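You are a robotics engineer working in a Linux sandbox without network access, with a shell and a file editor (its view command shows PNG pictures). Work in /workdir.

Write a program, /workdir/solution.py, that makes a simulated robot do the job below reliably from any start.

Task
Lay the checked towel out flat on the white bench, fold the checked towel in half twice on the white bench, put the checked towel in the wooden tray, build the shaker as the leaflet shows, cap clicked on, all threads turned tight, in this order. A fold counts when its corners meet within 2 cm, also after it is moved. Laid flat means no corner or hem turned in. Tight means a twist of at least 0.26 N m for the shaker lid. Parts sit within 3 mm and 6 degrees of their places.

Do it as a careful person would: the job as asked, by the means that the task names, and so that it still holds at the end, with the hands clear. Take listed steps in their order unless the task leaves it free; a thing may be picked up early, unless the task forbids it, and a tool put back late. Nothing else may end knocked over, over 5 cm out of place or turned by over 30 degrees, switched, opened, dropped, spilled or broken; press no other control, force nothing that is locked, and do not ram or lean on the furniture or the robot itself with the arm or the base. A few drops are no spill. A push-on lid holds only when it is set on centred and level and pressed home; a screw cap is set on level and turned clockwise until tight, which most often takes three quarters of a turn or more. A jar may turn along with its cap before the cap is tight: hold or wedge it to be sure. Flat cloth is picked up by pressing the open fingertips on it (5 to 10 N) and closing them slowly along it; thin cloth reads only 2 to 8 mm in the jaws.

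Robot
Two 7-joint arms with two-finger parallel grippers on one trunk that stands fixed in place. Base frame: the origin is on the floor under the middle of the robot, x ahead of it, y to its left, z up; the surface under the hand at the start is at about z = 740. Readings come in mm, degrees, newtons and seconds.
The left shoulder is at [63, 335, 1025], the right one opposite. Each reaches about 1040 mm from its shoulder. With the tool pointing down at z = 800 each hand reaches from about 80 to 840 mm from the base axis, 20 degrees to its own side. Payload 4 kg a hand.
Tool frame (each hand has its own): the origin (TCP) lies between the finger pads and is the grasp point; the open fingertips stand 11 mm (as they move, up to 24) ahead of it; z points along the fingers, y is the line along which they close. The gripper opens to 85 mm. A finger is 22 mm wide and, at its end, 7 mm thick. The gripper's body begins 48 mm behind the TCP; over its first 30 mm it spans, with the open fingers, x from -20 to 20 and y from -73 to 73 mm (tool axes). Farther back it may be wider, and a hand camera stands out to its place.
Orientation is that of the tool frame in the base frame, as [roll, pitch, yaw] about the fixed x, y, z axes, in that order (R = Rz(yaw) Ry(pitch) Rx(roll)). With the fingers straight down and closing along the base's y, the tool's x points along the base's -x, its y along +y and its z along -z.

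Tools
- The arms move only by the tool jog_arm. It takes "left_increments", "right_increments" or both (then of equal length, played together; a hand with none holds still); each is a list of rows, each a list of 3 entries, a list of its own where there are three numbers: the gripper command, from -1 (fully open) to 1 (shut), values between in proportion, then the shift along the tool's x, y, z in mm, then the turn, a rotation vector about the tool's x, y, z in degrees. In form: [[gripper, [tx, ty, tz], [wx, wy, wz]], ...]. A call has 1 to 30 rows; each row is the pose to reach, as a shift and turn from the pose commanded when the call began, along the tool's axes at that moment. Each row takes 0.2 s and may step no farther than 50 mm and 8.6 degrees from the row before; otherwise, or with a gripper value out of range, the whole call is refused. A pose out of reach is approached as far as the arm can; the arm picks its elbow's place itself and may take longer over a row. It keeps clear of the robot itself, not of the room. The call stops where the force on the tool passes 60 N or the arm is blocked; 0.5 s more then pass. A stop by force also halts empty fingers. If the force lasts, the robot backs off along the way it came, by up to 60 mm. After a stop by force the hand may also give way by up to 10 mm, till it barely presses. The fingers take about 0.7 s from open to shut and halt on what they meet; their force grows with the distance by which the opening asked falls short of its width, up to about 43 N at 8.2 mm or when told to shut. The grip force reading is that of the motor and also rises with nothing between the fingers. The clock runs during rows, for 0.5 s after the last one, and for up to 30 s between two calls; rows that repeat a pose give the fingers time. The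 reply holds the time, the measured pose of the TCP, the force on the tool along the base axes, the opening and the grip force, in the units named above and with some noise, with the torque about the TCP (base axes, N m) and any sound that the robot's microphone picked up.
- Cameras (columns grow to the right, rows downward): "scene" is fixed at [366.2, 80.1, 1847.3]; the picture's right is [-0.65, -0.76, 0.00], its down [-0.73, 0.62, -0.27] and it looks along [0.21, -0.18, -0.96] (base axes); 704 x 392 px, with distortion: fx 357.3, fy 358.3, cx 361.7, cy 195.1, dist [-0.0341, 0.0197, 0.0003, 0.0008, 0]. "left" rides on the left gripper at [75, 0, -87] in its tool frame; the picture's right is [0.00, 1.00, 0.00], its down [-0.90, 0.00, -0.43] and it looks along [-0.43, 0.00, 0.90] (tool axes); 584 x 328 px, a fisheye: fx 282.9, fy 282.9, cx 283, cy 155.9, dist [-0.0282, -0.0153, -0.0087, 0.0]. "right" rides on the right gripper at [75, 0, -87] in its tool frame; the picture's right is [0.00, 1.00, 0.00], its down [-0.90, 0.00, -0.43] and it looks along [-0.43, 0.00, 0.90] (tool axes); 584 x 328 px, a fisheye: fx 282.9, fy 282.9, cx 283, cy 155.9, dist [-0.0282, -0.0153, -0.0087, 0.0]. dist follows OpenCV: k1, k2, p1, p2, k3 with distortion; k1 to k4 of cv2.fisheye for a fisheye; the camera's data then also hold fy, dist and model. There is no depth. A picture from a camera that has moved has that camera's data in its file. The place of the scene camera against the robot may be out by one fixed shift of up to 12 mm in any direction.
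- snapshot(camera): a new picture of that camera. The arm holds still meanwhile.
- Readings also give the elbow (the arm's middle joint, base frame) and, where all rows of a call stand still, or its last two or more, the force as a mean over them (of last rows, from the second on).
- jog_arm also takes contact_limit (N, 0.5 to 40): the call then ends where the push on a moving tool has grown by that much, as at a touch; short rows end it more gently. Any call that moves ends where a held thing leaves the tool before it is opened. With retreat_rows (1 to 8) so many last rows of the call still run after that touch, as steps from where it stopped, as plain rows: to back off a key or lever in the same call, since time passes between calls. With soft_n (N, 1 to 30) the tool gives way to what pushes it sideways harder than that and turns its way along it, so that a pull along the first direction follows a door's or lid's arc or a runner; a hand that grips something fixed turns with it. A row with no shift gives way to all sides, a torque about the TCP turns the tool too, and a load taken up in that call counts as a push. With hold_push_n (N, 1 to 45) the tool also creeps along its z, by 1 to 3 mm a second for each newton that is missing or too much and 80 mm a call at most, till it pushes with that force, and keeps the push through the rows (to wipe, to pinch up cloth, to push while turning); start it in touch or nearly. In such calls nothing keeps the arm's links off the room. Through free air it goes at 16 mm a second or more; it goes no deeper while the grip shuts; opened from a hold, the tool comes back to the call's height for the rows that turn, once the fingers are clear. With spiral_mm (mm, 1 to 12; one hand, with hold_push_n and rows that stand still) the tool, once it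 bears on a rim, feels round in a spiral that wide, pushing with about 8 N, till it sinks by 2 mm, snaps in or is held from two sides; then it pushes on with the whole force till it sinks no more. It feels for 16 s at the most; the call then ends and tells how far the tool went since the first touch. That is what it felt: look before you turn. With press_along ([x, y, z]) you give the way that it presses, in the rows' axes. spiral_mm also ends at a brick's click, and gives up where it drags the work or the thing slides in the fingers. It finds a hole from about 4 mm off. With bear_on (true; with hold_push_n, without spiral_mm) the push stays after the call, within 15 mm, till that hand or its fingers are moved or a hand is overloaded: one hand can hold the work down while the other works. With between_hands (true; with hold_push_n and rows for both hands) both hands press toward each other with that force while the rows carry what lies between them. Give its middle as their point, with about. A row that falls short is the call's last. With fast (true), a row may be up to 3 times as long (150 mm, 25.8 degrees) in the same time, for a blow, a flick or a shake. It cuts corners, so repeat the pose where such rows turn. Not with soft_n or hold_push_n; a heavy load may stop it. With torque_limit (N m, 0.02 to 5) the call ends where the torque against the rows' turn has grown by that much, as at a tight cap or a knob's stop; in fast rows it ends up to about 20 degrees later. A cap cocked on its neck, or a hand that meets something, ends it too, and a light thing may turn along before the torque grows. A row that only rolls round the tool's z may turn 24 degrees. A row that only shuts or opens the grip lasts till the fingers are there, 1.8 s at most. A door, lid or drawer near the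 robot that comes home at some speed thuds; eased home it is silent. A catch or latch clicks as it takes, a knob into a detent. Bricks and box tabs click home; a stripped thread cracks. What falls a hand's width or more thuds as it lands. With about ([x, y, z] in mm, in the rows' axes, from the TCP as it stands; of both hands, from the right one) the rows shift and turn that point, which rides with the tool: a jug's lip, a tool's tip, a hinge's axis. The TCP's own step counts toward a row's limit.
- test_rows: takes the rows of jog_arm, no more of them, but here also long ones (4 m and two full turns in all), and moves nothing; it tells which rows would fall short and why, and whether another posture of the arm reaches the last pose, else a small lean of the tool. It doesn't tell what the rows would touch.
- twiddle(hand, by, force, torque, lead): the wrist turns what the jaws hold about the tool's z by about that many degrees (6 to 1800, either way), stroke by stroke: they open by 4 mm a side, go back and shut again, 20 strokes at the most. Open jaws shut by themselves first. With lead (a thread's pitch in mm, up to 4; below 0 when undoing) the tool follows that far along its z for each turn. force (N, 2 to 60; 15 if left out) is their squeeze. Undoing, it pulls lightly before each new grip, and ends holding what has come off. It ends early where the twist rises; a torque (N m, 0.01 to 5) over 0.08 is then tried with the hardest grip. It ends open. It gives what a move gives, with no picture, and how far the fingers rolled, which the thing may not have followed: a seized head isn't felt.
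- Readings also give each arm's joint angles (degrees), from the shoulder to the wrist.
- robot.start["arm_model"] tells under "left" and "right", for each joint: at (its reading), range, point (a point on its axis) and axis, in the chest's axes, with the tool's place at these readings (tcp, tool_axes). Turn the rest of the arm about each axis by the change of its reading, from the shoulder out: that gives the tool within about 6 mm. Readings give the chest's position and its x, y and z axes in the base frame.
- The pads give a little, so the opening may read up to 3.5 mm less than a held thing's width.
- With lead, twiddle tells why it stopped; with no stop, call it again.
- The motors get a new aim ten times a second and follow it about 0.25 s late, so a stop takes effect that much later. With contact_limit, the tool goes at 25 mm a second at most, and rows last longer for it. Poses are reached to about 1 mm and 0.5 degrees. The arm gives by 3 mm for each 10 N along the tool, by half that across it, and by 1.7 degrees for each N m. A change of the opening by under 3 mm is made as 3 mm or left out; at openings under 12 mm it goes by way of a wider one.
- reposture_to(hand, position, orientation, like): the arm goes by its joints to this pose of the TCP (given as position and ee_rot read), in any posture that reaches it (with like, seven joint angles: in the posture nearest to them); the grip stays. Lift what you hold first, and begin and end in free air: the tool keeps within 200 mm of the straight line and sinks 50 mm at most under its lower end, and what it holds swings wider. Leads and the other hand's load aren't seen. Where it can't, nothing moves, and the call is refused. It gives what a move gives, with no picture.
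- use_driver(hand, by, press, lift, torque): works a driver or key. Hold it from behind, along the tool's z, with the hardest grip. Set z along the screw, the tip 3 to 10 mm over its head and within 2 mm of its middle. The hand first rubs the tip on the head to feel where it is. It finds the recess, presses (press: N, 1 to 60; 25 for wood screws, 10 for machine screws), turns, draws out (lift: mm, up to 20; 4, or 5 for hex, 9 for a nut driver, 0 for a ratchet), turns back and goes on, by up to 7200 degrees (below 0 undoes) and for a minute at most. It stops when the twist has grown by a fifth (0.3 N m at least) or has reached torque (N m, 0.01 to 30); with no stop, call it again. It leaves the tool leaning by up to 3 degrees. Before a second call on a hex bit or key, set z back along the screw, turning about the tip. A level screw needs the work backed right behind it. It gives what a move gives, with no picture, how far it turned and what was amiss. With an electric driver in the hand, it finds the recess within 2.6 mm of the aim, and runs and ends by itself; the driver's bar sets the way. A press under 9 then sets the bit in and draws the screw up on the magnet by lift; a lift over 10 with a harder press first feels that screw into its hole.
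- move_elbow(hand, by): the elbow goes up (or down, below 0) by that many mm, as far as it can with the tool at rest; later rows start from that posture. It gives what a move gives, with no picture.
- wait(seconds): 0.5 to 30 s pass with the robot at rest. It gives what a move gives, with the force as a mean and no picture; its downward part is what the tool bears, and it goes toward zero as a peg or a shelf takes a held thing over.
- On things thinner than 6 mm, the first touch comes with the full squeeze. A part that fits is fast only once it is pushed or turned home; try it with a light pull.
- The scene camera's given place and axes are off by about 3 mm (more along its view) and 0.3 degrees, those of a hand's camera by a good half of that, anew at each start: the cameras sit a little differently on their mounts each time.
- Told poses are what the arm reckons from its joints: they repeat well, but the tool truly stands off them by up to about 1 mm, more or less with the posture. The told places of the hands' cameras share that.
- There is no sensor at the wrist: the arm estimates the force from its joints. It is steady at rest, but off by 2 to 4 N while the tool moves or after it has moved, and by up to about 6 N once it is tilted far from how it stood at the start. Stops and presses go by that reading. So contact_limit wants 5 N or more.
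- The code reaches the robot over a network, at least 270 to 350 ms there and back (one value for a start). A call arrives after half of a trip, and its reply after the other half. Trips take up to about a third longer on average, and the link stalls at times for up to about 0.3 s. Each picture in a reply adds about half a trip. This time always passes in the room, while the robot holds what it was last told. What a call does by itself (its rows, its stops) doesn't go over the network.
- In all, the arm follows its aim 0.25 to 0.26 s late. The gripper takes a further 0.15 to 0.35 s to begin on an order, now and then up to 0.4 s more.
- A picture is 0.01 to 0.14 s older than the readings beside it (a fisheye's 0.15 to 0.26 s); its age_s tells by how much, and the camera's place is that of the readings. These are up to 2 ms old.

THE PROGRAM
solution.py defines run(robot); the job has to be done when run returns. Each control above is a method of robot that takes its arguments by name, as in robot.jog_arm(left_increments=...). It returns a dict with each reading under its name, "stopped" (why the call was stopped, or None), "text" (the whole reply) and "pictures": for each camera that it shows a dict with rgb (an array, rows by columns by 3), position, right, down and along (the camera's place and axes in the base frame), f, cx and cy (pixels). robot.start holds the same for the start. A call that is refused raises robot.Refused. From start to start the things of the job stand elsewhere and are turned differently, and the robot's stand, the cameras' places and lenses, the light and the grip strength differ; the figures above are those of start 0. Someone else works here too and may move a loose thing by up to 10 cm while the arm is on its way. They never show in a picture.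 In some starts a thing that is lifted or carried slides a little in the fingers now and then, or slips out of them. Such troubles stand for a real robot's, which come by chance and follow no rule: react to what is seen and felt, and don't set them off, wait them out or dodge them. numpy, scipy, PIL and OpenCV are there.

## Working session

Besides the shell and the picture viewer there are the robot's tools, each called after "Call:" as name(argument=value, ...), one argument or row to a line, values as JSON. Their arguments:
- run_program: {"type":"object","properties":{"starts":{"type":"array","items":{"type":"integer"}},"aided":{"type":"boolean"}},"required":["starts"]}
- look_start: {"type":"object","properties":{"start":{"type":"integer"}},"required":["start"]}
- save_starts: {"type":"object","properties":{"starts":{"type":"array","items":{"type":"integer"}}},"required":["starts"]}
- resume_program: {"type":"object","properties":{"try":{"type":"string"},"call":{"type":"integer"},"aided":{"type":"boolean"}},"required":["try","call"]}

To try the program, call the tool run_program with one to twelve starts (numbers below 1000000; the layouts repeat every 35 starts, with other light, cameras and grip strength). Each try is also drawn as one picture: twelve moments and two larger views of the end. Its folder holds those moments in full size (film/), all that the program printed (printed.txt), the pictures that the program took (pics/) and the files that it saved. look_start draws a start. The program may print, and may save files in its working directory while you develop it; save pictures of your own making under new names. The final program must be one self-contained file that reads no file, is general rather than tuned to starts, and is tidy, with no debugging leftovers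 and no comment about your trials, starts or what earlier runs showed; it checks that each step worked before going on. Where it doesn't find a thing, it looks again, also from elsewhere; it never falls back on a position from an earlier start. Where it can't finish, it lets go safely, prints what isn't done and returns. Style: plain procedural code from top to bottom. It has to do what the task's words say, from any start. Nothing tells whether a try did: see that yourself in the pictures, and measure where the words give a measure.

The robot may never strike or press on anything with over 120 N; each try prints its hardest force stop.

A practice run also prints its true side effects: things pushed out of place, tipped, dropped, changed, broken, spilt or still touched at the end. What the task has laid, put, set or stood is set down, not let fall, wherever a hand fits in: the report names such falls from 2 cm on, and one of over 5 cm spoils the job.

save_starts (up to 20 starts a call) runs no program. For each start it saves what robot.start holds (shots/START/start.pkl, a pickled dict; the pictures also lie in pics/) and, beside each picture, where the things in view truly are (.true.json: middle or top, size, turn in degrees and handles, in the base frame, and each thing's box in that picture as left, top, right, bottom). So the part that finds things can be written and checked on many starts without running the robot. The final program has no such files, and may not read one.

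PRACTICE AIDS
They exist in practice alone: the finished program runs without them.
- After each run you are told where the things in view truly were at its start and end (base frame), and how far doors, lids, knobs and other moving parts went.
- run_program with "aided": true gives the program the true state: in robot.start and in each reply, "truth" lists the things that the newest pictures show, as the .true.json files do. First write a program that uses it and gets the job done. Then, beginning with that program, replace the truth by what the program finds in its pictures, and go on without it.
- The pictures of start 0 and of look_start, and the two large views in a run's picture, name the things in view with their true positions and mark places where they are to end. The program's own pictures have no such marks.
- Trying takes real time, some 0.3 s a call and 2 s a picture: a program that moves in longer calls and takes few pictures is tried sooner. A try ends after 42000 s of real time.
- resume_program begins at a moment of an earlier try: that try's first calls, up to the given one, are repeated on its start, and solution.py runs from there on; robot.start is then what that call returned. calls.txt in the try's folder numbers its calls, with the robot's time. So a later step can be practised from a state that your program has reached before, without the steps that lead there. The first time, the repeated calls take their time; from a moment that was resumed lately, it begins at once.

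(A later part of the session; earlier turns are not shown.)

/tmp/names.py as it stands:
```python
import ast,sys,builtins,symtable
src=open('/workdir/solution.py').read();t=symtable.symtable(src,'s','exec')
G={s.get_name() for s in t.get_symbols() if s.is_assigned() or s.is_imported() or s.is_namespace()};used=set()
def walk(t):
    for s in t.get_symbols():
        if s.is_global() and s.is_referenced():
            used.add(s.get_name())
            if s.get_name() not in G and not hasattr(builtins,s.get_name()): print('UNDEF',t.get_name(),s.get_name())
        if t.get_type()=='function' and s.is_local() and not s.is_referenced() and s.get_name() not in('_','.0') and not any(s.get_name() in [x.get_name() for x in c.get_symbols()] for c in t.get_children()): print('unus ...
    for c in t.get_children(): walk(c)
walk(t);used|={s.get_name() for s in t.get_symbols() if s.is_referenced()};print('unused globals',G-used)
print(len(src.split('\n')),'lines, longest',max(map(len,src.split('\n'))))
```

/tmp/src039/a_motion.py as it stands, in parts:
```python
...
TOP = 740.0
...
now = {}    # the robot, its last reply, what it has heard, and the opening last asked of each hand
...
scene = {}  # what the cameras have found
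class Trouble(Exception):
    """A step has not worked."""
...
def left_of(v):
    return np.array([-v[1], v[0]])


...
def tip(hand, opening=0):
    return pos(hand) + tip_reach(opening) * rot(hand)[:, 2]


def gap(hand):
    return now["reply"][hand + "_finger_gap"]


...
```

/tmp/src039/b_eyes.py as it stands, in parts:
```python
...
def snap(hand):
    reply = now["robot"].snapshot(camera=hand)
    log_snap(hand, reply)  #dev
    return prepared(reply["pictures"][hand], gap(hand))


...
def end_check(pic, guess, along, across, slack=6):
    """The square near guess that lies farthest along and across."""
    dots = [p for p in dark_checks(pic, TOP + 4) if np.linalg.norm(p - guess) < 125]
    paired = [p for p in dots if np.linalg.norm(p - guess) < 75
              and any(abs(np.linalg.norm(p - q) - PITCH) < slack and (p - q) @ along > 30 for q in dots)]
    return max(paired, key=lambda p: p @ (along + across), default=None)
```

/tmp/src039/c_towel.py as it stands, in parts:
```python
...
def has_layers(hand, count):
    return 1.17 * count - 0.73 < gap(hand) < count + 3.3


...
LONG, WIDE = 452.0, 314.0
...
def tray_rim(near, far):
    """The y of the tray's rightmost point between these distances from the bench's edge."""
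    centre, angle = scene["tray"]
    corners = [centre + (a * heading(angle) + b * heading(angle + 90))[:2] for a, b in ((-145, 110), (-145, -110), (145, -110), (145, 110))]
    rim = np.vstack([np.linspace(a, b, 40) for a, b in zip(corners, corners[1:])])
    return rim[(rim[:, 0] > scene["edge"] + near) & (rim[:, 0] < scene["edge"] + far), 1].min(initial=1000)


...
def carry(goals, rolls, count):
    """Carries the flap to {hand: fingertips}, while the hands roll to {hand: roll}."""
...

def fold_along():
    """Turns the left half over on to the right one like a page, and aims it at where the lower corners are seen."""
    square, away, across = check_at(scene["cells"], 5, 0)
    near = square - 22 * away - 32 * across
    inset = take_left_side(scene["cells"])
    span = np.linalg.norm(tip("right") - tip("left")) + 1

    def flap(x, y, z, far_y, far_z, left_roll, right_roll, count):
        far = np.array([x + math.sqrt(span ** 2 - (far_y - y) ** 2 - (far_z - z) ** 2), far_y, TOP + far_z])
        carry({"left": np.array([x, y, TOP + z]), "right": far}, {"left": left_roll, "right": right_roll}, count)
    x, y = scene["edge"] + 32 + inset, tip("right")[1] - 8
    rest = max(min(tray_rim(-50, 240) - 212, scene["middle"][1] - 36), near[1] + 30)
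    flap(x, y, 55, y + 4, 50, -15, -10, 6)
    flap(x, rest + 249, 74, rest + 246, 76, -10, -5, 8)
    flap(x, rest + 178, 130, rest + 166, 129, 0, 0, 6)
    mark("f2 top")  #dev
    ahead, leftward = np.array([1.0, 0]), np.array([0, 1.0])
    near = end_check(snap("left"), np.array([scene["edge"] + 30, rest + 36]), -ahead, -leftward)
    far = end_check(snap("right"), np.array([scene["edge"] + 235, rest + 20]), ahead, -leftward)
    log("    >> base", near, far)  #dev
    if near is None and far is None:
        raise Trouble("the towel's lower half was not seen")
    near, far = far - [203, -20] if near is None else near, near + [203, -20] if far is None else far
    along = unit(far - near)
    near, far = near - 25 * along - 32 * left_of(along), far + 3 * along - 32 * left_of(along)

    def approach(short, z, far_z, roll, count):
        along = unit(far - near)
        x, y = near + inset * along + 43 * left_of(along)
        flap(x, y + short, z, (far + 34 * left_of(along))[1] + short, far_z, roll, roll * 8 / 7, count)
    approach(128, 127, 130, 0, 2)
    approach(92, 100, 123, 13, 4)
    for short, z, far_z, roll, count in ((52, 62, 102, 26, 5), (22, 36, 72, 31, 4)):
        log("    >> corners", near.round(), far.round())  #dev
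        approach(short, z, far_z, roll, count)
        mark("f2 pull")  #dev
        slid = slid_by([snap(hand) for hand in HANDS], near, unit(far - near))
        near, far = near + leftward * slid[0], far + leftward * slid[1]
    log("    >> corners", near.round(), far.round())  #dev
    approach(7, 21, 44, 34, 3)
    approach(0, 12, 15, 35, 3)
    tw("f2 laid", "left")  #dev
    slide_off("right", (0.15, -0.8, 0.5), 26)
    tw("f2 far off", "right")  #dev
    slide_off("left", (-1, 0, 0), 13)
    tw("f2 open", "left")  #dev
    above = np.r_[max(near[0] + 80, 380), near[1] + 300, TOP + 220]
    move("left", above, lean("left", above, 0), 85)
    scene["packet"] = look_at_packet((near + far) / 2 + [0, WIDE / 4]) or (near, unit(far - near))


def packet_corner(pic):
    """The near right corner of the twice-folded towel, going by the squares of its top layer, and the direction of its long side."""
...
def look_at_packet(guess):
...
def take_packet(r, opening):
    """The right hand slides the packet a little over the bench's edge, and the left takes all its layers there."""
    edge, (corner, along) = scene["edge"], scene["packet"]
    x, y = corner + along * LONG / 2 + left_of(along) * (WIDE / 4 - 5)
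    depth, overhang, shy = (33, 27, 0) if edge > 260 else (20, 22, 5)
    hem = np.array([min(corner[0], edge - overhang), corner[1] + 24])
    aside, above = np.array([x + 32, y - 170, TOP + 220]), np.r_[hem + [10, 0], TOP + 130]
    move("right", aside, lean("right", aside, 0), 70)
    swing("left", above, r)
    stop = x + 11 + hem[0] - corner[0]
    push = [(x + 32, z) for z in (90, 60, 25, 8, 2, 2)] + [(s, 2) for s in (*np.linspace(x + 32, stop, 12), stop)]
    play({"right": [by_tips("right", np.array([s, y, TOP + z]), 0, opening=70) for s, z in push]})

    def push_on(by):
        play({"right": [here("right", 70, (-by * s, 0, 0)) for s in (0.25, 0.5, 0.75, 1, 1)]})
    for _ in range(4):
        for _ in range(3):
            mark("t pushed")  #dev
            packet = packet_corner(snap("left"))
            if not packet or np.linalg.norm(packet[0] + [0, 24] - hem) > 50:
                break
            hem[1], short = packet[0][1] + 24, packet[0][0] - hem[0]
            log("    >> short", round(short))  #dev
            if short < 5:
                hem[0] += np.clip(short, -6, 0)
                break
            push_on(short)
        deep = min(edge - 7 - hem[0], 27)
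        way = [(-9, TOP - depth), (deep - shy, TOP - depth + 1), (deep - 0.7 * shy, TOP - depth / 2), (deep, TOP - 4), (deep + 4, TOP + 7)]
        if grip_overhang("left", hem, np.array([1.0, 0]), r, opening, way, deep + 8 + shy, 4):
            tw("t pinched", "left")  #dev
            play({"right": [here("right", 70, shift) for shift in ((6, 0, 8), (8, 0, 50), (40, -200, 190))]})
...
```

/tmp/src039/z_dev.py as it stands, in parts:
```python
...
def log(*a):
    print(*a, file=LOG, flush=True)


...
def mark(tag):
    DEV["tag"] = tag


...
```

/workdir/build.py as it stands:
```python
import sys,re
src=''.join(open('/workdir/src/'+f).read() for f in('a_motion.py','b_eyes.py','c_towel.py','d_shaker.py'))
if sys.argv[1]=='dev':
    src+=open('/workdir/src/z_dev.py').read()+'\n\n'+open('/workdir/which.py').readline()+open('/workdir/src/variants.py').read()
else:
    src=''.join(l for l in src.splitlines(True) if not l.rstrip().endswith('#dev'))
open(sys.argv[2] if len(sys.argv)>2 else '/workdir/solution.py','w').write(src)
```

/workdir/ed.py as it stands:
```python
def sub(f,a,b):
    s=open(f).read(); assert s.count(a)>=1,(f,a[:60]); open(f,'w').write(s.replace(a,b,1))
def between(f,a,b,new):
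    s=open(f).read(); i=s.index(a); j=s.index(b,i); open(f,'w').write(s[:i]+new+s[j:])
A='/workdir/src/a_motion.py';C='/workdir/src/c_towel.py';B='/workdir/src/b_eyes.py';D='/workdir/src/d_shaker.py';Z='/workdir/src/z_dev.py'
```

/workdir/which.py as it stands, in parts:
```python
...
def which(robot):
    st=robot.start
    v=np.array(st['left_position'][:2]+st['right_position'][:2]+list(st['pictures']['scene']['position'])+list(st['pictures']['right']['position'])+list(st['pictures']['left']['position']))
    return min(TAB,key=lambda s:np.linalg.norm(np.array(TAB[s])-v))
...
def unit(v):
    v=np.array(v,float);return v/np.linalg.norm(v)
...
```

```bash
cd /workdir; sed -n 271,520p src/d_shaker.py; cat src/z_dev.py src/variants.py
```

```text
def hold_bottle():
    """The left hand takes the bottle from the side. Tells whether it has it."""
    r = turn(heading(-175) * 60) @ down(95)
    p = np.r_[scene["work"] - 6 * heading(-85)[:2], TOP + 63]
    swing("left", np.r_[scene["work"] + [0, 190], TOP + 190], r)
    move("left", p - 80 * r[:, 2], r, 85)
    move("left", p, step=15)
    jaws("left", 0)
    scene["held"] = abs(gap("left") - 59) < 6
    if not scene["held"]:
        release_bottle()
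    return scene["held"]


def step_aside(place):
    """The left hand carries the bottle away from a part that has come to lie beside it."""
    x, y = scene["work"]
    choices = np.clip([place[0] - 135, place[0] + 135], max(scene["edge"] + 70, 380), min(scene["edge"] + 340, 670))
    shift = max(choices, key=lambda to: min(abs(to - place[0]), 120) + 30 * ((to - place[0]) * (x - place[0]) > 0)) - x
    log("    >> step aside", shift)  #dev
    rise()
    play({"left": [here("left", 0, (shift * s, 0, z)) for s, z in ((0, 6), (0.25, 8), (0.5, 8), (0.75, 8), (1, 8), (1, 4), (1, 0), (1, 0))]})
    scene["work"] = np.array([x + shift, y])
    scene["bottle"] = (np.r_[scene["work"], TOP + 75], 0, 0)


def release_bottle():
    jaws("left", 85)
    move("left", pos("left") - 110 * rot("left")[:, 2])
    move("left", pos("left") + [0, 90, 70])


def stand_bottle():
    scene.update(outline=np.empty((0, 2)), bottle=None)
    scene["work"] = np.array([min(scene["edge"] + 250, 580), min(scene["middle"][1] - 3, tray_rim(100, 400) - 170)])
    clear = np.r_[scene["work"] + [0, 380], TOP + 260]
    move("left", clear, lean("left", clear, -90), 85)
    placed = False
    for attempt in range(10):
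        middle, tilt, az = locate_bottle()
        if tilt > 20:
            raise_bottle(middle, tilt, az)
            placed = False
        elif not placed or (abs(middle[:2] - scene["work"] - [2, 1]) > [8, 4 + attempt / 2]).any():
            placed = shift_bottle(middle[:2])
        elif hold_bottle():
            scene["bottle"] = (np.r_[scene["work"], TOP + 75], 0, 0)
            return
    raise Trouble("the bottle could not be stood up and held")


# ---------------------------------------------------------------- building the shaker

def side_place():
    """A clear place beside the bottle."""
    x, y = scene["work"] + [110, -95]
    return np.array([min(x, scene["foot"](y) - 65), y])


def hook_on(grip, aside):
    """Dips one side of the ring or lid down beside the neck, draws that side against the neck and levels it there."""
    r = rot("right")

    def pose(offset, z, tilt):
        slant = turn([0, tilt, 0]) @ turn(UP * -bearing(r[:, 0]))
        return np.r_[scene["work"] + [offset, aside], TOP + RIM + z] + slant @ grip, slant @ r, 0
    dip = [(4, z, 12) for z in (20, 20, 12, 6, 3, 1.5, 1.5)] + [(offset, 1.5, 12) for offset in (2, 0, -1.5, -2.5, -2.5)]
    play({"right": [pose(*step) for step in dip + [(-2.5, 0, 8), (-2.5, -1.5, 4), (-2.5, -3, 0), (-1, -4, 0), (0, -4, 0)]]})


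def seat(name, grip):
    """Lowers the held part on to the bottle, feeling round for its place if it bears on a rim. Tells whether it went in."""
    height, slack, spirals = SEATS[name]
    if name in ("ring", "lid"):
        hook_on(grip, (0, 1.5, -1.5, 3, -3)[misses[name] % 5])
        log("    >> hooked", now["reply"]["right_force"])  #dev
    for spiral in (*spirals, 0):
        sink("right", TOP + height + grip[2] - 6)
        log("    >> seat", name, round(pos("right")[2] - grip[2], 1), ((pos("right") - grip)[:2] - scene["work"]).round(1))  #dev
        tw("seat " + name, "right")  #dev
        if pos("right")[2] - grip[2] < TOP + height + slack:
            return holds(name)
        if spiral and holds(name):
            bear({"right": [here("right", 0)] * 3}, 10, spiral_mm=spiral, press_along=downward("right"))
    return False


def fit(name, finish):
    """Fetches a part, brings it over the bottle and finishes it there. The lid and the cap are first set level on the bench."""
    misses[name] = 0
    for _ in range(7):
        grip = grasp(name)
        if name in ("lid", "cap") and np.linalg.norm(loose[name] - side_place()) > 20:
            set_down(name, grip, side_place())
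        elif bring(name, grip, scene["work"]):
            if finish(name, grip):
                del loose[name]
                rise()
                return
            misses[name] += 1
            rise(TOP + 190 + grip[2])
            set_down(name, grip, side_place())
    raise Trouble(f"the {name} could not be put on")


def drop_in(name, grip):
    if sink("right", TOP + 147 + grip[2], 8):
        return False
    jaws("right", 52)
    return True


def set_on(name, grip):
    if not seat(name, grip):
        return False
    jaws("right", PARTS[name][1] - 8)
    return True


def twist(by, **options):
    """Turns the lid stroke by stroke. Gives how far the fingers rolled, and whether the twist rose."""
    stopped = call("twiddle", hand="right", by=by, force=20, lead=math.copysign(3.5, by), **options)
    now["right"] = gap("right")
    return abs(float(re.search(r"fingers rolled: (\S+)", now["reply"]["text"])[1])), "torque" in stopped


def screw_on(name, grip):
    if not seat(name, grip):
        return False
    total, tight = 0, False
    while not tight and total < 2000:
        rolled_by, tight = twist(1080, torque=0.42)
        total += max(rolled_by, 1 if tight else 300)
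    tw("screwed", "right")  #dev
    if tight and total > 250:
        jaws("right", 76)
        return True
    twist(-total - 180 if tight else -180)
    jaws("right", 0)
    return False


def clicked():
    return bool(re.search("snap|click", now["heard"]))


def press_cap(place):
    """Presses on the cap with the shut fingertips, by steps up to 54 N, and gives way to what pushes them aside."""
    for _ in range(2):
        move("right", np.r_[place, TOP + 220], step=15)
    jaws("right", 0)
    sink("right", TOP + 192)
    step = -6 * UP
    for _ in range(8):
        play({"right": [here("right", 0, step * s) for s in (0.35, 0.7, 1, 1, 1)]})
        step = (0.12, 0.12, 0.28) * (now["reply"]["right_force"] - 54 * UP)
        if clicked():
            break
    tw("pressed again", "right")  #dev
    move("right", pos("right") + 40 * UP, step=5)


def click_on(name, grip):
    now["heard"] = ""
    if not seat(name, grip):
        return False
    place = (pos("right") - grip)[:2]
    bear({"right": [here("right", 0)] * 10}, 45, press_along=downward("right"))
    tw("pressed", "right")  #dev
    jaws("right", 40)
    for _ in range(3):
        if not clicked():
            press_cap(place)
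    if not clicked():
        raise Trouble("the cap was not heard to click")
    return True


def true_up_camera():
    """The strainer in the bottle's mouth is at a known place: where the camera sees it tells the camera's own error."""
    fly(np.r_[scene["work"], TOP + 300])
    mark("bias")  #dev
    place, score = spot(snap("right"), "strainer", scene["work"], 15, TOP + SEATS["strainer"][0])
    log("    >> bias", (place - scene["work"]).round(1), round(float(score), 1))  #dev
    if score >= 1 and np.linalg.norm(place - scene["work"]) < 6:
        scene["bias"] = place - scene["work"]


def build_shaker():
    stand_bottle()
    fit("ball", drop_in)
    fit("strainer", set_on)
    true_up_camera()
    fit("ring", set_on)
    fit("lid", screw_on)
    fit("cap", click_on)
    release_bottle()
    tw("end", "right")  #dev


# ---------------------------------------------------------------- the job

def spread_towel():
    pics = find_scene()
    if make_room(pics) | nudge_tray() | nudge_leaflet():
        pics = look_down(scene["middle"])
        scene["foot"] = leaflet_foot(pics, scene["middle"][1], scene["edge"] + 385, scene["edge"] + 560)
        log("    >> foot", [round(scene["foot"](scene["middle"][1] + y)) for y in (-156, 156)])  #dev
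    lay_flat(pics)


def let_go_safely():
    """Lowers what the hands hold till it is borne, opens them and draws them back."""
    holding = [hand for hand in HANDS if now[hand] == 0 and gap(hand) > 0.4 and not (hand == "left" and scene.get("held"))]
    hanging = [hand for hand in holding if gap(hand) < 7 and pos(hand)[2] > TOP + 170]
    try:
        if hanging:
            ahead = max(0, scene["edge"] + 250 - min(pos(hand)[0] for hand in hanging))
            glide({hand: here(hand, 0, (ahead, 0, 0)) for hand in hanging})
        for hand in holding:
            move(hand, pos(hand) - UP * max(0, tip(hand)[2] - TOP - 15), step=5, contact_limit=8)
    except (Trouble, now["robot"].Refused):
        print("What the hands hold could not be lowered all the way.")
    for hand in reversed(HANDS):
        try:
            jaws(hand, min(85, gap(hand) + 25))
            move(hand, pos(hand) - 70 * rot(hand)[:, 2] + 30 * UP, step=20)
        except (Trouble, now["robot"].Refused):
            print(f"The {hand} hand could not be drawn back.")


def run(robot):
    for memory in (now, aim, scene, loose):
        memory.clear()
    now.update(robot=robot, reply=robot.start, heard="", left=85, right=85)
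    scene.update(bias=np.zeros(2))
    loose.update(dict.fromkeys(PARTS))
    steps = [("laying the towel flat", spread_towel), ("the first fold", fold_across), ("the second fold", fold_along),
             ("putting the towel in the tray", put_in_tray), ("building the shaker", build_shaker)]
    return dev_run(steps)  #dev
    for k, (_, step) in enumerate(steps):
        try:
            step()
        except (Trouble, robot.Refused) as trouble:
            let_go_safely()
            print(f"Stopped: {trouble}. Not done: {', '.join(name for name, _ in steps[k:])}.")
            return
    print("The towel lies folded in the tray and the shaker is built.")


import time, traceback
LOG = open("log.txt", "w")
DEV = dict(n=0, pics=0, tag="", t0=time.time())
SHORT = {"wire mixing ball": "ball", "strainer": "strainer", "carry ring": "ring", "shaker lid": "lid", "spout cap": "cap", "shaker bottle": "bottle"}


class Cap(BaseException):
    pass


def log(*a):
    print(*a, file=LOG, flush=True)


def log_reply(control, arguments, reply):
    DEV["n"] += 1
    if reply["t"] > CAP:
        raise Cap()
    who = [f.name for f in traceback.extract_stack()[:-2] if f.name not in ("play", "move", "call")][-2:]
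    for h in HANDS:
        if arguments.get("hand") == h or h + "_increments" in arguments:
            log(DEV["n"], "t", reply["t"], h[0], reply[h + "_position"], [round(v) for v in reply[h + "_ee_rot"]], "F", reply[h + "_force"], "gap", reply[h + "_finger_gap"], reply[h + "_finger_force"], "q", [round(v) for v in reply[h + "_joint angles"]], "el", [round(v) for v in reply[h + "_elbow"]], "/".join(who), reply["stopped"] or "")
    for text in reply["text"].split("\n"):
        if text and not text.startswith(("t:", "left_", "right_", "chest", "left joints allow", "right joints allow", "hardest", "stops so far", "stopped")):
            log("    !!", text)


def mark(tag):
    DEV["tag"] = tag


def log_snap(hand, reply):
    DEV["n"] += 1
    log(DEV["n"], "snap", hand, gap(hand), DEV["tag"])
    for t in reply.get("truth", []):
        if t["name"] == "checked towel":
            log("   TW", DEV["tag"], DEV["n"], [[int(a) for a in c] for c in t["own_corners"]], t["lies_open"], t["top_z"])
        elif t["name"] in SHORT:
            log("   AT", SHORT[t["name"]], t["centre"], t["tilt"], t["yaw"], t["foot_top_z"])
        elif t["name"] == "shaker leaflet":
            log("   LF", t["centre"], t["yaw"], t["tilt"])
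        elif t["name"] == "linen tray":
            log("   TR", t["top"], t["yaw"] + 90)


def tw(tag, hand):
    mark(tag)
    snap(hand)
    mark("")


def which(robot):
    st = robot.start
    v = np.array(st["left_position"][:2] + st["right_position"][:2] + list(st["pictures"]["scene"]["position"]) + list(st["pictures"]["right"]["position"]) + list(st["pictures"]["left"]["position"]))
    s = min(TAB, key=lambda s: np.linalg.norm(np.array(TAB[s]) - v))
    return s if np.linalg.norm(np.array(TAB[s]) - v) < 2 else None


def dump_towel():
    p = np.array([scene["edge"] + 200, scene["middle"][1] - 280, 1000])
    rise(); swing("right", p, lean("right", p, 0))
    p = np.r_[scene["middle"] + [0, 100], 1000]
    move("left", np.r_[max(pos("left")[0], 380), pos("left")[1], 960]); swing("left", p, lean("left", p, -90)); jaws("left", 85)
    outline = towel_outline([snap("left")], scene["middle"], 330)
    if outline is not None and outline.mean(0)[1] < tray_rim(0, 500):
        c = outline[np.linalg.norm(outline - outline.mean(0), axis=1).argmin()]
        pinch({"left": (c, -90)}, 60)
        sweep({"left": np.r_[c, 1130]}, 9)
        sweep({"left": np.r_[scene["tray"][0] + [0, 60], 1130]}, 9)
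        sweep({"left": np.r_[scene["tray"][0] + [0, 40], 830]}, 8)
        let_go(["left"], 50, 160)


def trials(name, offsets):
    grip = None
    for off in offsets:
        if grip is None:
            grip = grasp(name)
            if not bring(name, grip, scene["work"]):
                grip = None
                continue
        work = scene["work"]
        scene["work"] = work + off
        ok = seat(name, grip)
        scene["work"] = work
        log("    >> TRIAL", name, off, ok)
        if ok:
            z = TOP + SEATS[name][0] + grip[2] + 0.3
            play({"right": [(np.r_[work + grip[:2], z], rot("right"), 72)] * 4 + [(np.r_[work + grip[:2], z], rot("right"), 0)] * 5})
            if off is offsets[-1]:
                jaws("right", 72); rise(); del loose[name]
                return
            move("right", pos("right") + 45 * UP, step=10)
        else:
            rise(TOP + 190 + grip[2])
            set_down(name, grip, side_place())
            grip = None


def trial_run(v):
    stand_bottle()
    fit("strainer", set_on)
    true_up_camera()
    for name in ("ring", "lid"):
        if v.get(name):
            trials(name, v[name])


def dev_run(steps):
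    s = which(now["robot"])
    v = VARIANTS.get(s, {})
    globals().update(v)
    log("    >> variant", s, v)
    try:
        try:
            if v.get("SKIP"):
                make_room(find_scene())
                raise Trouble("skipped")
            for name, step in steps[:4]:
                log("    >> STEP", name, now["reply"]["t"])
                step()
        except Trouble as e:
            log("    !! TROUBLE", e, [f.name for f in traceback.extract_tb(e.__traceback__)])
            print("TROUBLE", e)
            if not v.get("SKIP"):
                tw("trouble", "left"); snap("right")
                let_go_safely()
            if not TOWEL_ONLY:
                dump_towel()
        if not TOWEL_ONLY:
            log("    >> STEP shaker", now["reply"]["t"])
            trial_run(v) if v.get("ring") or v.get("lid") else build_shaker()
        log("    >> STEP end", now["reply"]["t"])
    except Cap:
        log("    !! CAP")
    except Exception as e:
        log("    !! EXC", traceback.format_exc())
        print("EXC", traceback.format_exc().split("\n")[-2][:100])
        let_go_safely()
CAP = 1e9
TOWEL_ONLY = False
VARIANTS = {s: dict(TOWEL_ONLY=True) for s in (17, 1035, 1045)}
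VARIANTS[1034] = dict(SKIP=True)
```

```bash
cd /workdir; for d in runs/039_*; do echo "== $d"; grep -E ">> scene|>> base|>> corners|TW f2 top|TW f2 laid|TW packet|TW end|>> overhang|>> short|TROUBLE" $d/log.txt | cut -c1-150 | awk '!s[$0]++' | head -16; done 2>&1 | head -150
```

```text
== runs/039_start1018
    >> scene [589. -97.] 379.1 [820, 836] (array([579.00595074, 163.0336695 ]), np.float64(3.0))
    >> overhang 2.4
   TW f2 top 99 [[424, 46, 916], [371, -106, 741], [371, -118, 742], [420, 45, 911]] 0.33 917.0
   TW f2 top 100 [[424, 46, 916], [371, -106, 741], [371, -118, 742], [420, 45, 911]] 0.33 917.0
    >> base [399.08584242 -86.14274629] [ 591.54864786 -122.90276871]
    >> corners [ 369. -113.] [ 588. -155.]
    >> corners [ 369. -120.] [ 588. -150.]
    >> corners [ 369. -123.] [ 588. -146.]
   TW f2 laid 111 [[386, -106, 791], [369, -129, 741], [373, -139, 743], [383, -103, 785]] 0.26 798.0
   TW packet 118 [[366, -124, 746], [369, -129, 741], [372, -140, 741], [368, -122, 744]] 0.27 766.0
    >> overhang 4.8
   TW end 142 [[469, 124, 756], [479, 125, 747], [481, 116, 747], [477, 123, 751]] 0.26 777.0
   TW end 256 [[469, 124, 756], [479, 125, 747], [481, 116, 747], [477, 123, 751]] 0.26 777.0
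== runs/039_start1024
    >> scene [ 489. -198.] 281.2 [705, 680] (array([483.39028681, 142.24842805]), np.float64(-3.0))
    >> overhang 2.4
   TW f2 top 78 [[319, -55, 908], [302, -226, 741], [301, -227, 743], [319, -56, 910]] 0.32 910.0
   TW f2 top 79 [[319, -55, 909], [302, -226, 741], [301, -227, 743], [319, -56, 910]] 0.32 910.0
    >> base [ 326.02552102 -198.5466113 ] [ 526.26807607 -210.40604459]
    >> corners [ 299. -229.] [ 527. -243.]
    >> corners [ 299. -231.] [ 527. -242.]
    >> corners [ 299. -231.] [ 527. -243.]
   TW f2 laid 90 [[307, -208, 786], [302, -226, 741], [301, -227, 743], [307, -209, 786]] 0.25 789.0
   TW packet 97 [[297, -217, 754], [302, -226, 741], [301, -228, 743], [297, -229, 745]] 0.26 777.0
    >> short 12
    >> short 0
    >> overhang 4.9
   TW end 124 [[363, 94, 754], [372, 79, 747], [371, 81, 748], [366, 79, 751]] 0.27 787.0
   TW end 238 [[363, 94, 754], [372, 79, 747], [371, 81, 748], [366, 79, 751]] 0.27 787.0
== runs/039_start1025
    >> scene [488. -97.] 280.7 [727, 677] (array([558.12406032, 207.24625178]), np.float64(19.5))
    >> overhang 2.2
   TW f2 top 93 [[333, 53, 916], [290, -105, 741], [288, -111, 742], [331, 45, 916]] 0.32 916.0
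   TW f2 top 94 [[333, 53, 916], [290, -105, 741], [288, -111, 742], [331, 45, 916]] 0.32 916.0
    >> base [315.56280747 -79.8536609 ] [ 511.96105643 -112.03348888]
    >> corners [ 286. -107.] [ 510. -144.]
    >> corners [ 286. -112.] [ 510. -142.]
    >> corners [ 286. -115.] [ 510. -138.]
   TW f2 laid 105 [[308, -90, 794], [284, -100, 741], [283, -104, 742], [306, -99, 788]] 0.25 796.0
   TW packet 112 [[294, -116, 750], [282, -96, 741], [280, -101, 743], [295, -120, 746]] 0.26 786.0
    >> short 21
    >> short -2
    >> overhang 5.5
   TW end 138 [[445, 142, 749], [478, 192, 747], [432, 156, 747], [450, 136, 747]] 0.26 790.0
   TW end 252 [[445, 142, 749], [478, 192, 747], [432, 156, 747], [450, 136, 747]] 0.26 790.0
== runs/039_start1026
    >> scene [ 491. -193.] 283.3 [722, 714] (array([593.28658875,  62.53821451]), np.float64(3.0))
    >> overhang 2.3
   TW f2 top 85 [[319, -51, 909], [301, -226, 741], [299, -230, 743], [318, -52, 910]] 0.32 910.0
   TW f2 top 86 [[319, -51, 909], [301, -226, 741], [299, -230, 743], [318, -52, 910]] 0.32 910.0
    >> base [ 324.72417662 -197.10915499] [ 522.80998673 -213.28397024]
    >> corners [ 297. -227.] [ 523. -245.]
    >> corners [ 297. -230.] [ 523. -244.]
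    >> corners [ 297. -231.] [ 523. -245.]
   TW f2 laid 97 [[302, -209, 787], [300, -227, 741], [297, -231, 743], [301, -210, 786]] 0.26 789.0
   TW packet 104 [[292, -223, 752], [300, -227, 741], [297, -231, 743], [293, -232, 744]] 0.27 783.0
    >> short 12
    >> short 5
    >> short -1
    >> overhang 4.3
   TW end 131 [[475, 33, 755], [483, 26, 747], [483, 24, 749], [480, 21, 750]] 0.28 769.0
   TW end 245 [[475, 33, 755], [483, 26, 747], [483, 24, 749], [480, 21, 750]] 0.28 769.0
== runs/039_start1028
    >> scene [493. -99.] 281.0 [714, 747] (array([522.65409393, 213.29476561]), np.float64(-3.0))
    >> overhang 2.4
   TW f2 top 80 [[318, 44, 906], [306, -132, 741], [305, -132, 743], [320, 43, 909]] 0.32 909.0
   TW f2 top 81 [[318, 44, 906], [306, -132, 741], [305, -132, 743], [320, 43, 909]] 0.32 909.0
    >> base [ 326.41503461 -100.8968881 ] [ 529.85371948 -117.32612232]
    >> corners [ 299. -131.] [ 530. -149.]
    >> corners [ 299. -132.] [ 530. -148.]
    >> corners [ 299. -133.] [ 530. -147.]
   TW f2 laid 92 [[307, -110, 782], [306, -130, 742], [304, -129, 744], [309, -112, 784]] 0.25 786.0
   TW packet 99 [[297, -119, 752], [305, -130, 741], [304, -129, 742], [300, -132, 746]] 0.26 785.0
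    >> short 12
    >> short 0
    >> overhang 5.4
   TW end 124 [[402, 164, 755], [410, 150, 747], [410, 152, 749], [406, 148, 754]] 0.26 787.0
   TW end 264 [[402, 164, 755], [410, 150, 747], [410, 152, 749], [406, 148, 754]] 0.26 787.0
== runs/039_start1031
    >> scene [ 538. -146.] 329.8 [753, 753] (array([555.80320192, 117.54395971]), np.float64(1.5))
    >> overhang 2.3
   TW f2 top 91 [[378, -3, 913], [317, -153, 741], [316, -161, 742], [370, -4, 912]] 0.33 915.0
   TW f2 top 92 [[378, -3, 913], [317, -153, 741], [316, -161, 742], [370, -4, 912]] 0.33 915.0
    >> base [ 346.66057905 -132.85068054] [ 541.0288153  -172.34278464]
    >> corners [ 316. -159.] [ 538. -204.]
    >> corners [ 316. -165.] [ 538. -199.]
    >> corners [ 316. -162.] [ 538. -196.]
   TW f2 laid 103 [[338, -146, 790], [311, -176, 739], [311, -184, 740], [330, -145, 788]] 0.26 795.0
   TW packet 110 [[316, -175, 745], [311, -176, 738], [311, -184, 739], [311, -180, 741]] 0.27 771.0
    >> short 14
    >> short 9
    >> short 3
    >> overhang 3.9
    >> short -4
    >> short -13
== runs/039_start1033
    >> scene [588. -44.] 379.1 [808, 784] (array([581.9458964 , 284.04003483]), np.float64(15.0))
    >> overhang 3.1
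   TW f2 top 100 [[415, 98, 904], [394, -67, 741], [396, -71, 742], [413, 97, 901]] 0.31 905.0
   TW f2 top 101 [[415, 98, 904], [394, -67, 741], [396, -71, 742], [413, 97, 901]] 0.31 905.0
    >> base [422.27634942 -37.95283821] [617.8802041  -62.95166599]
    >> corners [393. -67.] [617. -95.]
    >> corners [393. -68.] [617. -98.]
    >> corners [393. -67.] [617. -98.]
   TW f2 laid 112 [[404, -45, 781], [393, -62, 741], [395, -66, 742], [402, -43, 777]] 0.26 782.0
   TW packet 119 [[393, -55, 753], [393, -62, 741], [394, -66, 742], [393, -61, 744]] 0.28 770.0
    >> short 16
    >> short -1
    >> overhang 4.5
   TW end 144 [[489, 187, 753], [491, 181, 747], [494, 179, 748], [493, 180, 750]] 0.28 769.0
== runs/039_start1034
    >> scene [ 539. -145.] 331.3 [770, 803] (array([589.44866549, 158.66873607]), np.float64(-7.5))
    !! TROUBLE skipped ['dev_run']
   TW end 180 [[574, 283, 775], [546, 149, 747], [607, 225, 747], [604, 260, 761]] 0.14 854.0
== runs/039_start1035
    >> scene [ 439. -149.] 231.5 [655, 646] (array([464.89396215, 150.84256801]), np.float64(-3.0))
    >> overhang 2.5
   TW f2 top 79 [[279, -7, 917], [217, -153, 741], [215, -159, 742], [275, -8, 916]] 0.32 917.0
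   TW f2 top 80 [[280, -7, 917], [217, -153, 741], [215, -159, 742], [275, -7, 916]] 0.32 917.0
    >> base [ 244.75926172 -134.36510754] [ 439.43880941 -179.87515251]
    >> corners [ 213. -160.] [ 435. -212.]
    >> corners [ 213. -166.] [ 435. -205.]
    >> corners [ 213. -172.] [ 435. -200.]
   TW f2 laid 91 [[235, -157, 793], [212, -173, 739], [211, -179, 740], [230, -156, 790]] 0.25 803.0
   TW packet 98 [[211, -175, 745], [212, -173, 738], [211, -180, 739], [214, -174, 742]] 0.26 765.0
    >> short 1
    >> overhang 4.4
   TW end 121 [[339, 90, 752], [342, 95, 747], [342, 94, 749], [342, 96, 750]] 0.25 768.0
== runs/039_start1044
    >> scene [591. -46.] 381.2 [836, 861] (array([632.57570547, 253.79968962]), np.float64(-22.5))
    >> overhang 2.3
   TW f2 top 89 [[419, 97, 912], [378, -59, 741], [380, -64, 742], [418, 96, 910]] 0.32 912.0
   TW f2 top 90 [[419, 97, 912], [378, -59, 741], [380, -64, 742], [418, 96, 910]] 0.32 912.0
    >> base [406.62377726 -41.11988317] [604.73844884 -68.49384136]
    >> corners [377. -69.] [ 603. -101.]
    >> corners [377. -76.] [603. -94.]
    >> corners [377. -78.] [603. -90.]
   TW f2 laid 101 [[387, -58, 788], [377, -72, 741], [379, -78, 743], [386, -58, 786]] 0.26 791.0
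   TW packet 108 [[376, -76, 745], [377, -72, 741], [379, -78, 742], [383, -93, 744]] 0.28 766.0
    >> short 3
    >> overhang 4.4
   TW end 131 [[508, 266, 751], [512, 265, 747], [512, 263, 748], [506, 248, 750]] 0.28 770.0
   TW end 274 [[508, 266, 751], [512, 265, 747], [512, 263, 748], [506, 248, 750]] 0.28 770.0
== runs/039_start1045
    >> scene [440. -94.] 229.7 [649, 649] (array([417.81265841, 213.69479055]), np.float64(-12.0))
    >> overhang 2.4
   TW f2 top 100 [[268, 48, 909], [255, -123, 741], [254, -126, 743], [267, 47, 910]] 0.32 910.0
   TW f2 top 101 [[268, 48, 909], [255, -123, 741], [254, -126, 743], [267, 47, 910]] 0.32 910.0
    >> base [278.6218714  -91.10474542] [ 476.6411861  -109.76178241]
```

```bash
cd /workdir; cat > /tmp/e40.py <<'EOF'
from ed import *
sub(C,"return 1.17 * count - 0.73 < gap(hand) < count + 3.3","return 0.9 * count - 0.2 < gap(hand) < count + 3.3")
sub(C,'''def fold_along():
    """Turns''','''def lower_corners(y):
    """The two right corners of the half that lies on the bench, which are expected at about this y."""
    ahead, leftward = np.array([1.0, 0]), np.array([0, 1.0])
    mark("f2 top")  #dev
    near = end_check(snap("left"), np.array([scene["edge"] + 30, y + 36]), -ahead, -leftward)
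    far = end_check(snap("right"), np.array([scene["edge"] + 235, y + 20]), ahead, -leftward)
    log("    >> base", near, far)  #dev
    if near is None and far is None:
        raise Trouble("the towel's lower half was not seen")
    near, far = far - [203, -20] if near is None else near, near + [203, -20] if far is None else far
    along = unit(far - near)
    return near - 25 * along - 32 * left_of(along), far + 3 * along - 32 * left_of(along)


def fold_along():
    """Turns''')
between(C,'''    span = np.linalg.norm(tip("right") - tip("left")) + 1
''','''    def approach(short''','''    span = np.linalg.norm(tip("right") - tip("left")) + 1

    def flap(x, y, z, far_y, far_z, left_roll, right_roll, count):
        far = np.array([x + math.sqrt(span ** 2 - (far_y - y) ** 2 - (far_z - z) ** 2), far_y, TOP + far_z])
        carry({"left": np.array([x, y, TOP + z]), "right": far}, {"left": left_roll, "right": right_roll}, count)
    x, y = scene["edge"] + 22 + inset, tip("right")[1] - 8
    rest = max(min(tray_rim(-50, 240) - 212, scene["middle"][1] - 36), near[1] + 30)
    flap(x, y, 55, y + 4, 50, -15, -10, 6)
    span += 5
    flap(x, rest + 249, 74, rest + 246, 76, -10, -5, 8)
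    x += 18
    for count in (6, 3, 3):
        flap(x, rest + 178, 130, rest + 166, 129, 0, 0, count)
        near, far = lower_corners(rest)
        log("    >> skew", round(x - near[0]), now["reply"]["left_force"], now["reply"]["right_force"])  #dev
        if x > near[0] + 28:
            break
        x = near[0] + 38

''')
sub(C,'''        near, far = near + leftward * slid[0], far + leftward * slid[1]''','''        near, far = near + [0, slid[0]], far + [0, slid[1]]''')
sub(C,'''    scene["packet"] = look_at_packet((near + far) / 2 + [0, WIDE / 4]) or (near, unit(far - near))
''','''    scene["packet"] = look_at_packet((near + far) / 2 + [0, WIDE / 4]) or (near, unit(far - near))
    scene["lag"] = np.clip((near[0] - scene["packet"][0][0]) / 2, -4, 6)
    log("    >> lag", scene["lag"], scene["packet"])  #dev
''')
sub(C,'''    depth, overhang, shy = (33, 27, 0) if edge > 260 else (20, 22, 5)
    hem = np.array([min(corner[0], edge - overhang), corner[1] + 24])
''','''    depth, shy, lag = 33 if edge > 260 else 20, np.interp(edge, (230, 330), (6, 0)), scene["lag"]
    hem = np.array([min(corner[0] + lag, edge - 25), corner[1] + 30])
''')
sub(C,"stop = x + 11 + hem[0] - corner[0]","stop = x + 11 + hem[0] - corner[0] - lag")
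sub(C,"np.linalg.norm(packet[0] + [0, 24] - hem) > 50","np.linalg.norm(packet[0] + [0, 30] - hem) > 50")
sub(C,"hem[1], short = packet[0][1] + 24, packet[0][0] - hem[0]","hem[1], short = packet[0][1] + 30, packet[0][0] + lag - hem[0]")
sub(C,"if short < 5:","if short < 3:")
EOF
python3 /tmp/e40.py 2>&1 || PYTHONPATH=/workdir python3 /tmp/e40.py; grep -n "leftward" src/c_towel.py; python3 - <<'EOF'
import re
s=open('/workdir/which.py').readline()
d={};exec(s,d);print(sorted(d['TAB']))
EOF
cat mkwhich.py
```

```text
376:    edge, ahead, leftward = scene["edge"], np.array([1.0, 0]), np.array([0, 1.0])
388:    if not any(grip_overhang("left", corner + shift, -leftward, r, 85, way, 35, 2) for shift in ((0, 0), (1, 4), (2, -4), (0, 9))):
398:        seen = end_check(snap("right"), square, ahead, leftward, 11)
422:    ahead, leftward = np.array([1.0, 0]), np.array([0, 1.0])
424:    near = end_check(snap("left"), np.array([scene["edge"] + 30, y + 36]), -ahead, -leftward)
425:    far = end_check(snap("right"), np.array([scene["edge"] + 235, y + 20]), ahead, -leftward)
[0, 1, 2, 3, 4, 5, 6, 7, 8, 9, 10, 11, 12, 13, 14, 15, 16, 17, 18, 19, 20, 21, 22, 23, 24, 25, 26, 27, 28, 29, 30, 31, 32, 33, 34, 36, 37, 48, 71, 72, 83, 106, 107, 118, 141, 142, 153, 188, 223, 1023, 1034, 1035, 1041, 1045, 1046, 1048, 1049]
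import pickle,glob,re
tab={}
for f in glob.glob('/workdir/shots/*/start.pkl'):
    s=int(f.split('/')[-2]);st=pickle.load(open(f,'rb'));tab[s]=[float(v) for v in st['left_position'][:2]+st['right_position'][:2]+list(st['pictures']['scene']['position'])+list(st['pictures']['right']['position'])+list(st['pictures']['left']['position'])]
s=open('/workdir/which.py').read()
s='TAB='+repr(tab)+'''
def which(robot):
    st=robot.start
    v=np.array(st['left_position'][:2]+st['right_position'][:2]+list(st['pictures']['scene']['position'])+list(st['pictures']['right']['position'])+list(st['pictures']['left']['position']))
    return min(TAB,key=lambda s:np.linalg.norm(np.array(TAB[s])-v))
'''+s[s.index('def tru('):]
open('/workdir/which.py','w').write(s)
for s in (13,48,83,118): print(s,tab[s])
```

```bash
cd /workdir; cat > src/variants.py <<'EOF'
CAP = 1e9
TOWEL_ONLY = False
VARIANTS = {}
EOF
python3 build.py dev && python3 /tmp/names.py | grep -v unused; rm -rf /tmp/src040; cp -r src /tmp/src040
```

```text
1835 lines, longest 5734
```

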